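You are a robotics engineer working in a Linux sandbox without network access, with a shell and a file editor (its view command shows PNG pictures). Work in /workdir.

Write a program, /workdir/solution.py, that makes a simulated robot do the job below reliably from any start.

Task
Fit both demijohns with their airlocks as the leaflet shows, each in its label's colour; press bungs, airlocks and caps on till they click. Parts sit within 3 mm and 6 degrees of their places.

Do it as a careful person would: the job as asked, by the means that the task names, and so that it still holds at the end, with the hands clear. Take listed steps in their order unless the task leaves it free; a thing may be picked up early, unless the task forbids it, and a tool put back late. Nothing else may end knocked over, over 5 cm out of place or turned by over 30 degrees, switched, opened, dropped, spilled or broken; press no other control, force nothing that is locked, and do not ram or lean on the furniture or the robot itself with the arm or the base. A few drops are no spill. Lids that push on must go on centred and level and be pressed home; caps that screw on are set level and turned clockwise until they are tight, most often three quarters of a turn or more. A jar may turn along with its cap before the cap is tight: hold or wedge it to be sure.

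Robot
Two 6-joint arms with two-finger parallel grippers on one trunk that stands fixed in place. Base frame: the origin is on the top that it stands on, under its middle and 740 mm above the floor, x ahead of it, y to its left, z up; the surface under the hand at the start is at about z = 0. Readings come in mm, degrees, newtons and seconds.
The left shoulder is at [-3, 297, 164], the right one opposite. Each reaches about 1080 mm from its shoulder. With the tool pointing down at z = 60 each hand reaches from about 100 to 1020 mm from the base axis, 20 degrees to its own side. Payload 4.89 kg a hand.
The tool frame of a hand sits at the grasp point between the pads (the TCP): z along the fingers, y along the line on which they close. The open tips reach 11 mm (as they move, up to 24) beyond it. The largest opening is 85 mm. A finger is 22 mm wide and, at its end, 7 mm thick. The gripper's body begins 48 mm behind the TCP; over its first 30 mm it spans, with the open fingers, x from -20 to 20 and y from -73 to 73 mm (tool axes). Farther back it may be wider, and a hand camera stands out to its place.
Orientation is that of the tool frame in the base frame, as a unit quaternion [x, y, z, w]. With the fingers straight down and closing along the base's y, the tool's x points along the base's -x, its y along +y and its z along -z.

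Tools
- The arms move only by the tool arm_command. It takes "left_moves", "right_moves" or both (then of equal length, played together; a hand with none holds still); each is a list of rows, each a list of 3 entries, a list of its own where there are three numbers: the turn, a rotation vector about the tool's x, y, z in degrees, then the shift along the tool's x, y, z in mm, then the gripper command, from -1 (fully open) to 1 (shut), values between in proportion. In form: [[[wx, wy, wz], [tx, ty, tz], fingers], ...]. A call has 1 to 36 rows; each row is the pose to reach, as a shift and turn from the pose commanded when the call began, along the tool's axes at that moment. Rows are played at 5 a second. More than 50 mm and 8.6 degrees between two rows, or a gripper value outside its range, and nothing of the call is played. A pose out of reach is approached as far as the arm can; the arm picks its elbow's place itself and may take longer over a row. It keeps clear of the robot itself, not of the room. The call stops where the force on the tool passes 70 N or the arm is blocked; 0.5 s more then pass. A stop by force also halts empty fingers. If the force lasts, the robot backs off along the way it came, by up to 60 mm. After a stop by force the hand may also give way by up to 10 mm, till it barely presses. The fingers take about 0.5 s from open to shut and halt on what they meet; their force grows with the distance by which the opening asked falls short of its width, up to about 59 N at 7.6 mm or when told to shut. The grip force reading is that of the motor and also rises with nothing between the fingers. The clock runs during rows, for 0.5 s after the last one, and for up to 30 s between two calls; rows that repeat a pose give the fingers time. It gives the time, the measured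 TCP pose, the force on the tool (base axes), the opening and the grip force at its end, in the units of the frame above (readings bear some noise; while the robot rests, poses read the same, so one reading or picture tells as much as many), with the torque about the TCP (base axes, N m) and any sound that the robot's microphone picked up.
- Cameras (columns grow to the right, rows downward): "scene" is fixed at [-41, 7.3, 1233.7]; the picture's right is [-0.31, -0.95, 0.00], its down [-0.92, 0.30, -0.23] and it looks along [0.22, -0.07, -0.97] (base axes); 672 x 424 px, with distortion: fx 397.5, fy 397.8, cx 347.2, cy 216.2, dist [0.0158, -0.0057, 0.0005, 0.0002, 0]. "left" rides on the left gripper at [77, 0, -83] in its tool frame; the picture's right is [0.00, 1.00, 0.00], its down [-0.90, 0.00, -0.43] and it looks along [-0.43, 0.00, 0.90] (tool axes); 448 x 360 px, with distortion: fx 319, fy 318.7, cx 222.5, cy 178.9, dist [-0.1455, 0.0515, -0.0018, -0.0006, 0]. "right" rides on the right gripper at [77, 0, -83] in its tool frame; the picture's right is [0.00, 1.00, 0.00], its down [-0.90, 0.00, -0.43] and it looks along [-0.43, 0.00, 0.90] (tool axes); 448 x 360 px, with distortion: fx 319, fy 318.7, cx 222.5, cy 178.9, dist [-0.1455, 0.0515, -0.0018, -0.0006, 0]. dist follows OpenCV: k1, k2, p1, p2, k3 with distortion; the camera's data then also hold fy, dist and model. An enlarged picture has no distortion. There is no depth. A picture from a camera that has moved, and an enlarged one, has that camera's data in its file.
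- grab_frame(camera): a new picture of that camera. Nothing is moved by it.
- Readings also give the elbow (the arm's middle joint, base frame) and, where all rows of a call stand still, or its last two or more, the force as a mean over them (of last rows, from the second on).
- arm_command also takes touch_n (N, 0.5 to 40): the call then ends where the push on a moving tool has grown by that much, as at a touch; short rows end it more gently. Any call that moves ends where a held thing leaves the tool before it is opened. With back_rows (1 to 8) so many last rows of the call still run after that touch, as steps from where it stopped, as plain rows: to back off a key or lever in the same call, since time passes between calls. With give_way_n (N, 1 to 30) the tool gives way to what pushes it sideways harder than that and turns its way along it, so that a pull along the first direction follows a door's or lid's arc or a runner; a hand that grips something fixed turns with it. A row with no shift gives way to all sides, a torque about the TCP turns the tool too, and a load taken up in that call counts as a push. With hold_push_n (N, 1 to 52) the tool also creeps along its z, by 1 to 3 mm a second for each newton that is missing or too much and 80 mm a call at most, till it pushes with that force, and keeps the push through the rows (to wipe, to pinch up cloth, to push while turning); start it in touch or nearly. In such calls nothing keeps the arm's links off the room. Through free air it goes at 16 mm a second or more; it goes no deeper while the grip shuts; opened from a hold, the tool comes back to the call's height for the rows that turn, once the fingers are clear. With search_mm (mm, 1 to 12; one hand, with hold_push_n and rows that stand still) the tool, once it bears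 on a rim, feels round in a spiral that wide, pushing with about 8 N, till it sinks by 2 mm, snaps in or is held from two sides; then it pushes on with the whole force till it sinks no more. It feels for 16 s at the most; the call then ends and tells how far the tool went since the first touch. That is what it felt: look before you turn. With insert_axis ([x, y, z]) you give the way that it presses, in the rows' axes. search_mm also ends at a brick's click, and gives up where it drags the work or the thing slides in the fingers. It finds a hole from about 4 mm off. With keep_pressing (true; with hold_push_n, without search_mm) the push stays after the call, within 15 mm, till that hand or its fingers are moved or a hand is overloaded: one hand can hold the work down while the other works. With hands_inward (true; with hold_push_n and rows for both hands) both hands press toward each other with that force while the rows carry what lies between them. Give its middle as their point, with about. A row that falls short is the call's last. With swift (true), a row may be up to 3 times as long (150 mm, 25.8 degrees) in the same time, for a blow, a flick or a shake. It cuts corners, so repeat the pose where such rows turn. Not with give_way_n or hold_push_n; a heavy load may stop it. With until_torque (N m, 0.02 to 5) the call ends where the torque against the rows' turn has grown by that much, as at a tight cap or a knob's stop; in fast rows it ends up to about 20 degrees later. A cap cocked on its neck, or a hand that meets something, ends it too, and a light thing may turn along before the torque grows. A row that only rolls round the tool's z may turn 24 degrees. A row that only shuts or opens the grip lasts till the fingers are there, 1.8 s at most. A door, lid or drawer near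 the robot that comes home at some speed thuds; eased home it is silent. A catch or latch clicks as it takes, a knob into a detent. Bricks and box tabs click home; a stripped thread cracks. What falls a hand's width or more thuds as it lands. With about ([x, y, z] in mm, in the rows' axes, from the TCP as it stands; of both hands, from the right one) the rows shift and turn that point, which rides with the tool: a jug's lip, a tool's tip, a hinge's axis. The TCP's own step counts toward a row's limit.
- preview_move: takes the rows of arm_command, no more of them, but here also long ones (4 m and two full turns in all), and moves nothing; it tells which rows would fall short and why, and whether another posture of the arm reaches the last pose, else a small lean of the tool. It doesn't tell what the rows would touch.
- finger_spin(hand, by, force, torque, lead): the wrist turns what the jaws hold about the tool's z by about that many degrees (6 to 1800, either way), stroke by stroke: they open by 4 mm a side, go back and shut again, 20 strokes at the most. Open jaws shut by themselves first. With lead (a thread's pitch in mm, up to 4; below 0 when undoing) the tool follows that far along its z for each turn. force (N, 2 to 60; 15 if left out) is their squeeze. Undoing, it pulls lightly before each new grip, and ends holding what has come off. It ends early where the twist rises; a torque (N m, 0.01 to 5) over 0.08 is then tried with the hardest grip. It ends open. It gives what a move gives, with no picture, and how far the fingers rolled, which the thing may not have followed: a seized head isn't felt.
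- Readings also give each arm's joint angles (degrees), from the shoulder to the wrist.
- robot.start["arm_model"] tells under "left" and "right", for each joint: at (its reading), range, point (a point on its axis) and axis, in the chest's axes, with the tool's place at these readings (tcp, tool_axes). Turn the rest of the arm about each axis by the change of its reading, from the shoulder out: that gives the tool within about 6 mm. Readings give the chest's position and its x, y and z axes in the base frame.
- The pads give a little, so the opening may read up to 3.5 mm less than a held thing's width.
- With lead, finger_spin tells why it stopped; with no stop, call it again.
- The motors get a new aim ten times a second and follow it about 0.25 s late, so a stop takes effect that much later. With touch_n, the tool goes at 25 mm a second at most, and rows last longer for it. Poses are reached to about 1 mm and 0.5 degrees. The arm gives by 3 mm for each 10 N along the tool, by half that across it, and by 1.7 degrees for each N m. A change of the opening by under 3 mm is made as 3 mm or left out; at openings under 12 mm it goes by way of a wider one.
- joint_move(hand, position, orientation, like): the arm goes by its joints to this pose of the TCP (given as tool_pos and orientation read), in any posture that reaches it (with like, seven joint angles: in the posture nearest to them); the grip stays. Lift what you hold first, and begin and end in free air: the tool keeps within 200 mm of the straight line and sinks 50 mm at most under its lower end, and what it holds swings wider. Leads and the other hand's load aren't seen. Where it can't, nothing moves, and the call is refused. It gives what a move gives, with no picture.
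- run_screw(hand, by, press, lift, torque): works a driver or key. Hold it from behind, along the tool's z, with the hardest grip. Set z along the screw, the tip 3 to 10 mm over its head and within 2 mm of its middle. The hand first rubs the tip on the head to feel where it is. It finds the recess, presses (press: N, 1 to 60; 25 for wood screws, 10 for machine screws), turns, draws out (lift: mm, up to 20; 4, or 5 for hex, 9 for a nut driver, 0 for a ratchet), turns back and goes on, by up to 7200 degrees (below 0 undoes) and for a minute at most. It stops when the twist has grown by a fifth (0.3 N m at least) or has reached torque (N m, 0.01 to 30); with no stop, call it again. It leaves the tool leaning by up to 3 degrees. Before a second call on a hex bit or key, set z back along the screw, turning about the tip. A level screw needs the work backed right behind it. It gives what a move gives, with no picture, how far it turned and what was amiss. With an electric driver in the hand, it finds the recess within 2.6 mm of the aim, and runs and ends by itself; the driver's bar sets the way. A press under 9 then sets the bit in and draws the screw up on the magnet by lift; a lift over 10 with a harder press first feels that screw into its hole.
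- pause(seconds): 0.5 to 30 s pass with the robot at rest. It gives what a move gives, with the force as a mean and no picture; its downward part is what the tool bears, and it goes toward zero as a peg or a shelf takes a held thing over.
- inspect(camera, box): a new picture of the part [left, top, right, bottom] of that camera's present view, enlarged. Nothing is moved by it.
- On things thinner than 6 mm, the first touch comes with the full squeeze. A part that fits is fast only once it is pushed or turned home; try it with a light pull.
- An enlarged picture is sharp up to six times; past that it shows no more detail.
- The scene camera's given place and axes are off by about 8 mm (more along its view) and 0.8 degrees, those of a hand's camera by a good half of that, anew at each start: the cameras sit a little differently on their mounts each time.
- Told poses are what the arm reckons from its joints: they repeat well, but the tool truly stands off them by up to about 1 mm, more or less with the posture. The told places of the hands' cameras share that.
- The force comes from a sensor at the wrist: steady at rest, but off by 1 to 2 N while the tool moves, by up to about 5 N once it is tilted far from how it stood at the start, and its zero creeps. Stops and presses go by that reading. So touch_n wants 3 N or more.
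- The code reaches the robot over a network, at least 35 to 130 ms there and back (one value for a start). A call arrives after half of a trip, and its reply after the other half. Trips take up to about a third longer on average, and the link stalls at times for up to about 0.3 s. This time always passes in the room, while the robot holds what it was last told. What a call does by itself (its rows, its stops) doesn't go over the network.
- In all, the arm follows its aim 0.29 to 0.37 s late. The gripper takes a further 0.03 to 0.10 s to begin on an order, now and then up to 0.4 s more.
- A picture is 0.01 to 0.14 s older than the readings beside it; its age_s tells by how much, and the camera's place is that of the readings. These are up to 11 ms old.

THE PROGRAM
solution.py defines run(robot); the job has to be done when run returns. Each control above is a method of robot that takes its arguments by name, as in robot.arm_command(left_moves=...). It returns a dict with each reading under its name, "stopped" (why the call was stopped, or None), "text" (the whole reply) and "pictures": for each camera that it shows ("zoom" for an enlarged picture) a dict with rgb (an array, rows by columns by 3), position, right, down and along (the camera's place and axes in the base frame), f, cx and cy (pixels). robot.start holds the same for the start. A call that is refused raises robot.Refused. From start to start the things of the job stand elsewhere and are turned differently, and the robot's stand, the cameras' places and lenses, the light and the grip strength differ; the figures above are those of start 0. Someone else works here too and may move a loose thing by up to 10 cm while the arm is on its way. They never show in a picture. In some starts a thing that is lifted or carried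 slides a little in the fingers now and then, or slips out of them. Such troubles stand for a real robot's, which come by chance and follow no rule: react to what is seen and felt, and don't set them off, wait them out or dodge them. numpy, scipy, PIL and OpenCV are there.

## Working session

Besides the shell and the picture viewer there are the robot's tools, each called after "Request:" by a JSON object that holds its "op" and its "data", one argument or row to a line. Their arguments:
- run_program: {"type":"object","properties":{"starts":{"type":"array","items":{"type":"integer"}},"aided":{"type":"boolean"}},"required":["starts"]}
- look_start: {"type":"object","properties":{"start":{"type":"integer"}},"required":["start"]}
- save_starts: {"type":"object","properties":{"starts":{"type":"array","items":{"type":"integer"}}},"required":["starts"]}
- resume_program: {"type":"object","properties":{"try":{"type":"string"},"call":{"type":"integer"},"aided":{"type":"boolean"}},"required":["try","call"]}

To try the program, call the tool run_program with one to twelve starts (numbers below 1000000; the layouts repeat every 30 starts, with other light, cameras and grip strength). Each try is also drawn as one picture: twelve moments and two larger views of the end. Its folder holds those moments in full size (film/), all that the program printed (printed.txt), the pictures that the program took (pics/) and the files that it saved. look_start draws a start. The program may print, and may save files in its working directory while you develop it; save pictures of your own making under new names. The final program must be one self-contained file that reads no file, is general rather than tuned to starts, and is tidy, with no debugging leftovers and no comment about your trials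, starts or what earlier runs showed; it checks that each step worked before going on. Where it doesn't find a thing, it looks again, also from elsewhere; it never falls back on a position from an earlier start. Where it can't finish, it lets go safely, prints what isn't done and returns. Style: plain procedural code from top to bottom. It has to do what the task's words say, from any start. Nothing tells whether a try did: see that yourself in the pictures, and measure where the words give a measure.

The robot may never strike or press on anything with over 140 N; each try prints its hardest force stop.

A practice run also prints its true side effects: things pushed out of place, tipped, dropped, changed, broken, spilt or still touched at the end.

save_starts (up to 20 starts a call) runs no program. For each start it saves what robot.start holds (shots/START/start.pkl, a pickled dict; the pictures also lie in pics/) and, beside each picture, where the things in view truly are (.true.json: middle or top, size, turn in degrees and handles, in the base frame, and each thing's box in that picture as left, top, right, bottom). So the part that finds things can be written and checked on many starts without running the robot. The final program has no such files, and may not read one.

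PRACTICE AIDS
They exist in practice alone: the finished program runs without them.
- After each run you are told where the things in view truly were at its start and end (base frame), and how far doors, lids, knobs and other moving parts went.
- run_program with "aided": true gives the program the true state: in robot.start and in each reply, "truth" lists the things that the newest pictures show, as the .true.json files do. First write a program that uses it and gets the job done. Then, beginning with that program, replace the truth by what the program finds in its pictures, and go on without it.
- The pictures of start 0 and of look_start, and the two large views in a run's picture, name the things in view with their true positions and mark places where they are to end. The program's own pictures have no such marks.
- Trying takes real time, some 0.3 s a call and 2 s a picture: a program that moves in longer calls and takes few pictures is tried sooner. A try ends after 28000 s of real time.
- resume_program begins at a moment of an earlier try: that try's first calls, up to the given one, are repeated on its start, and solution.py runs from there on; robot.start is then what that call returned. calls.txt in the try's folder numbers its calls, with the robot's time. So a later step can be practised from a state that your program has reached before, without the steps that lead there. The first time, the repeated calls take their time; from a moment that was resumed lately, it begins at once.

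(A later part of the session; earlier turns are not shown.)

View /workdir/pics/slips.png

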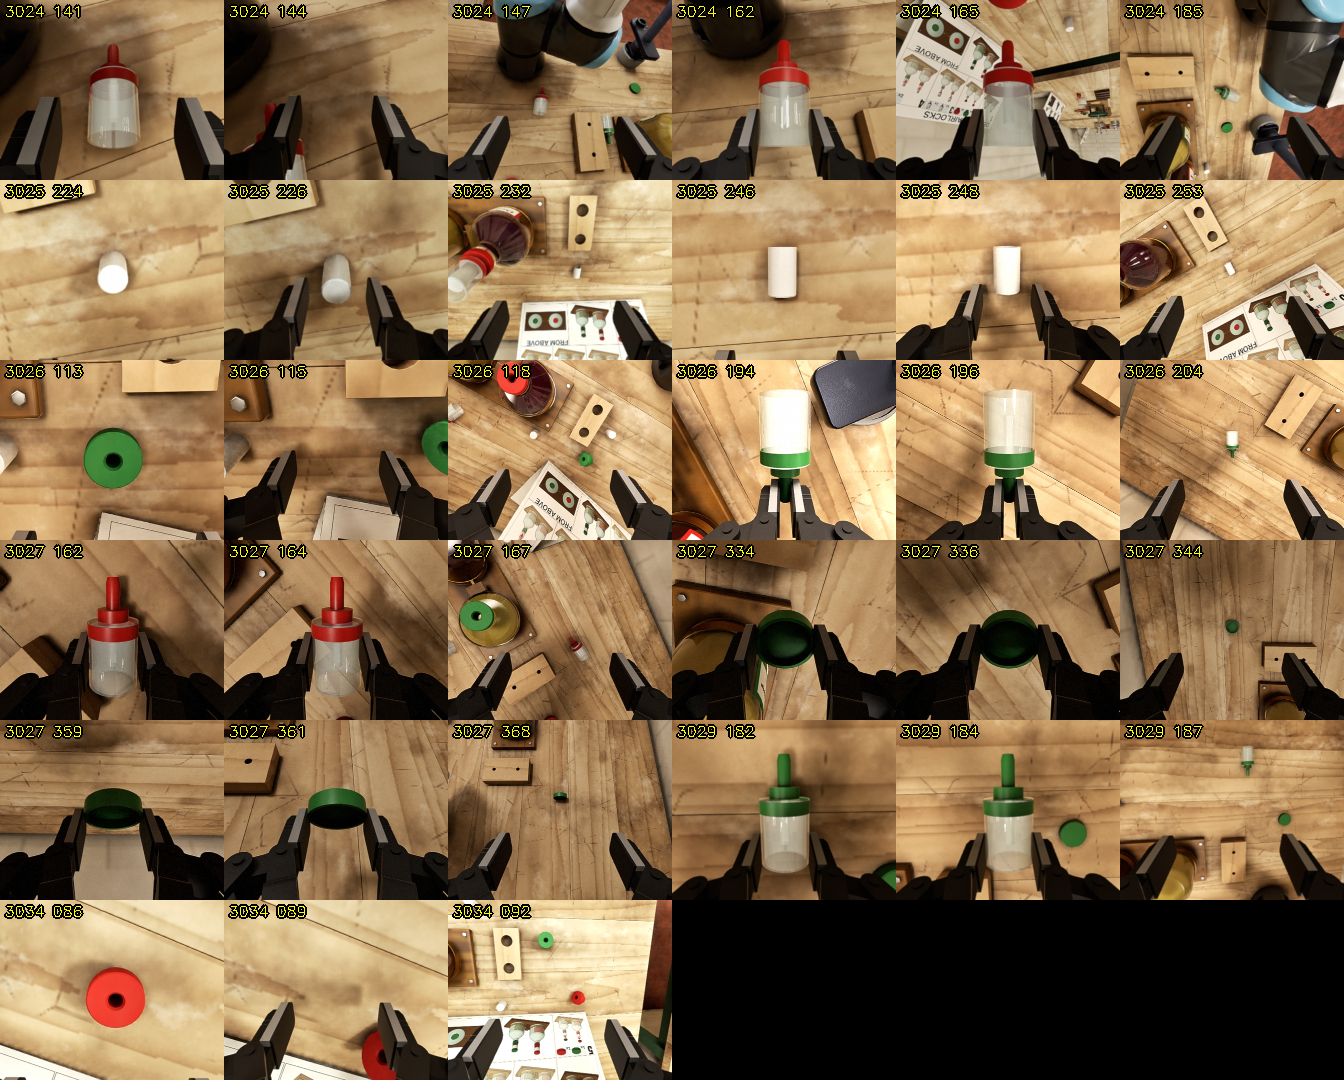

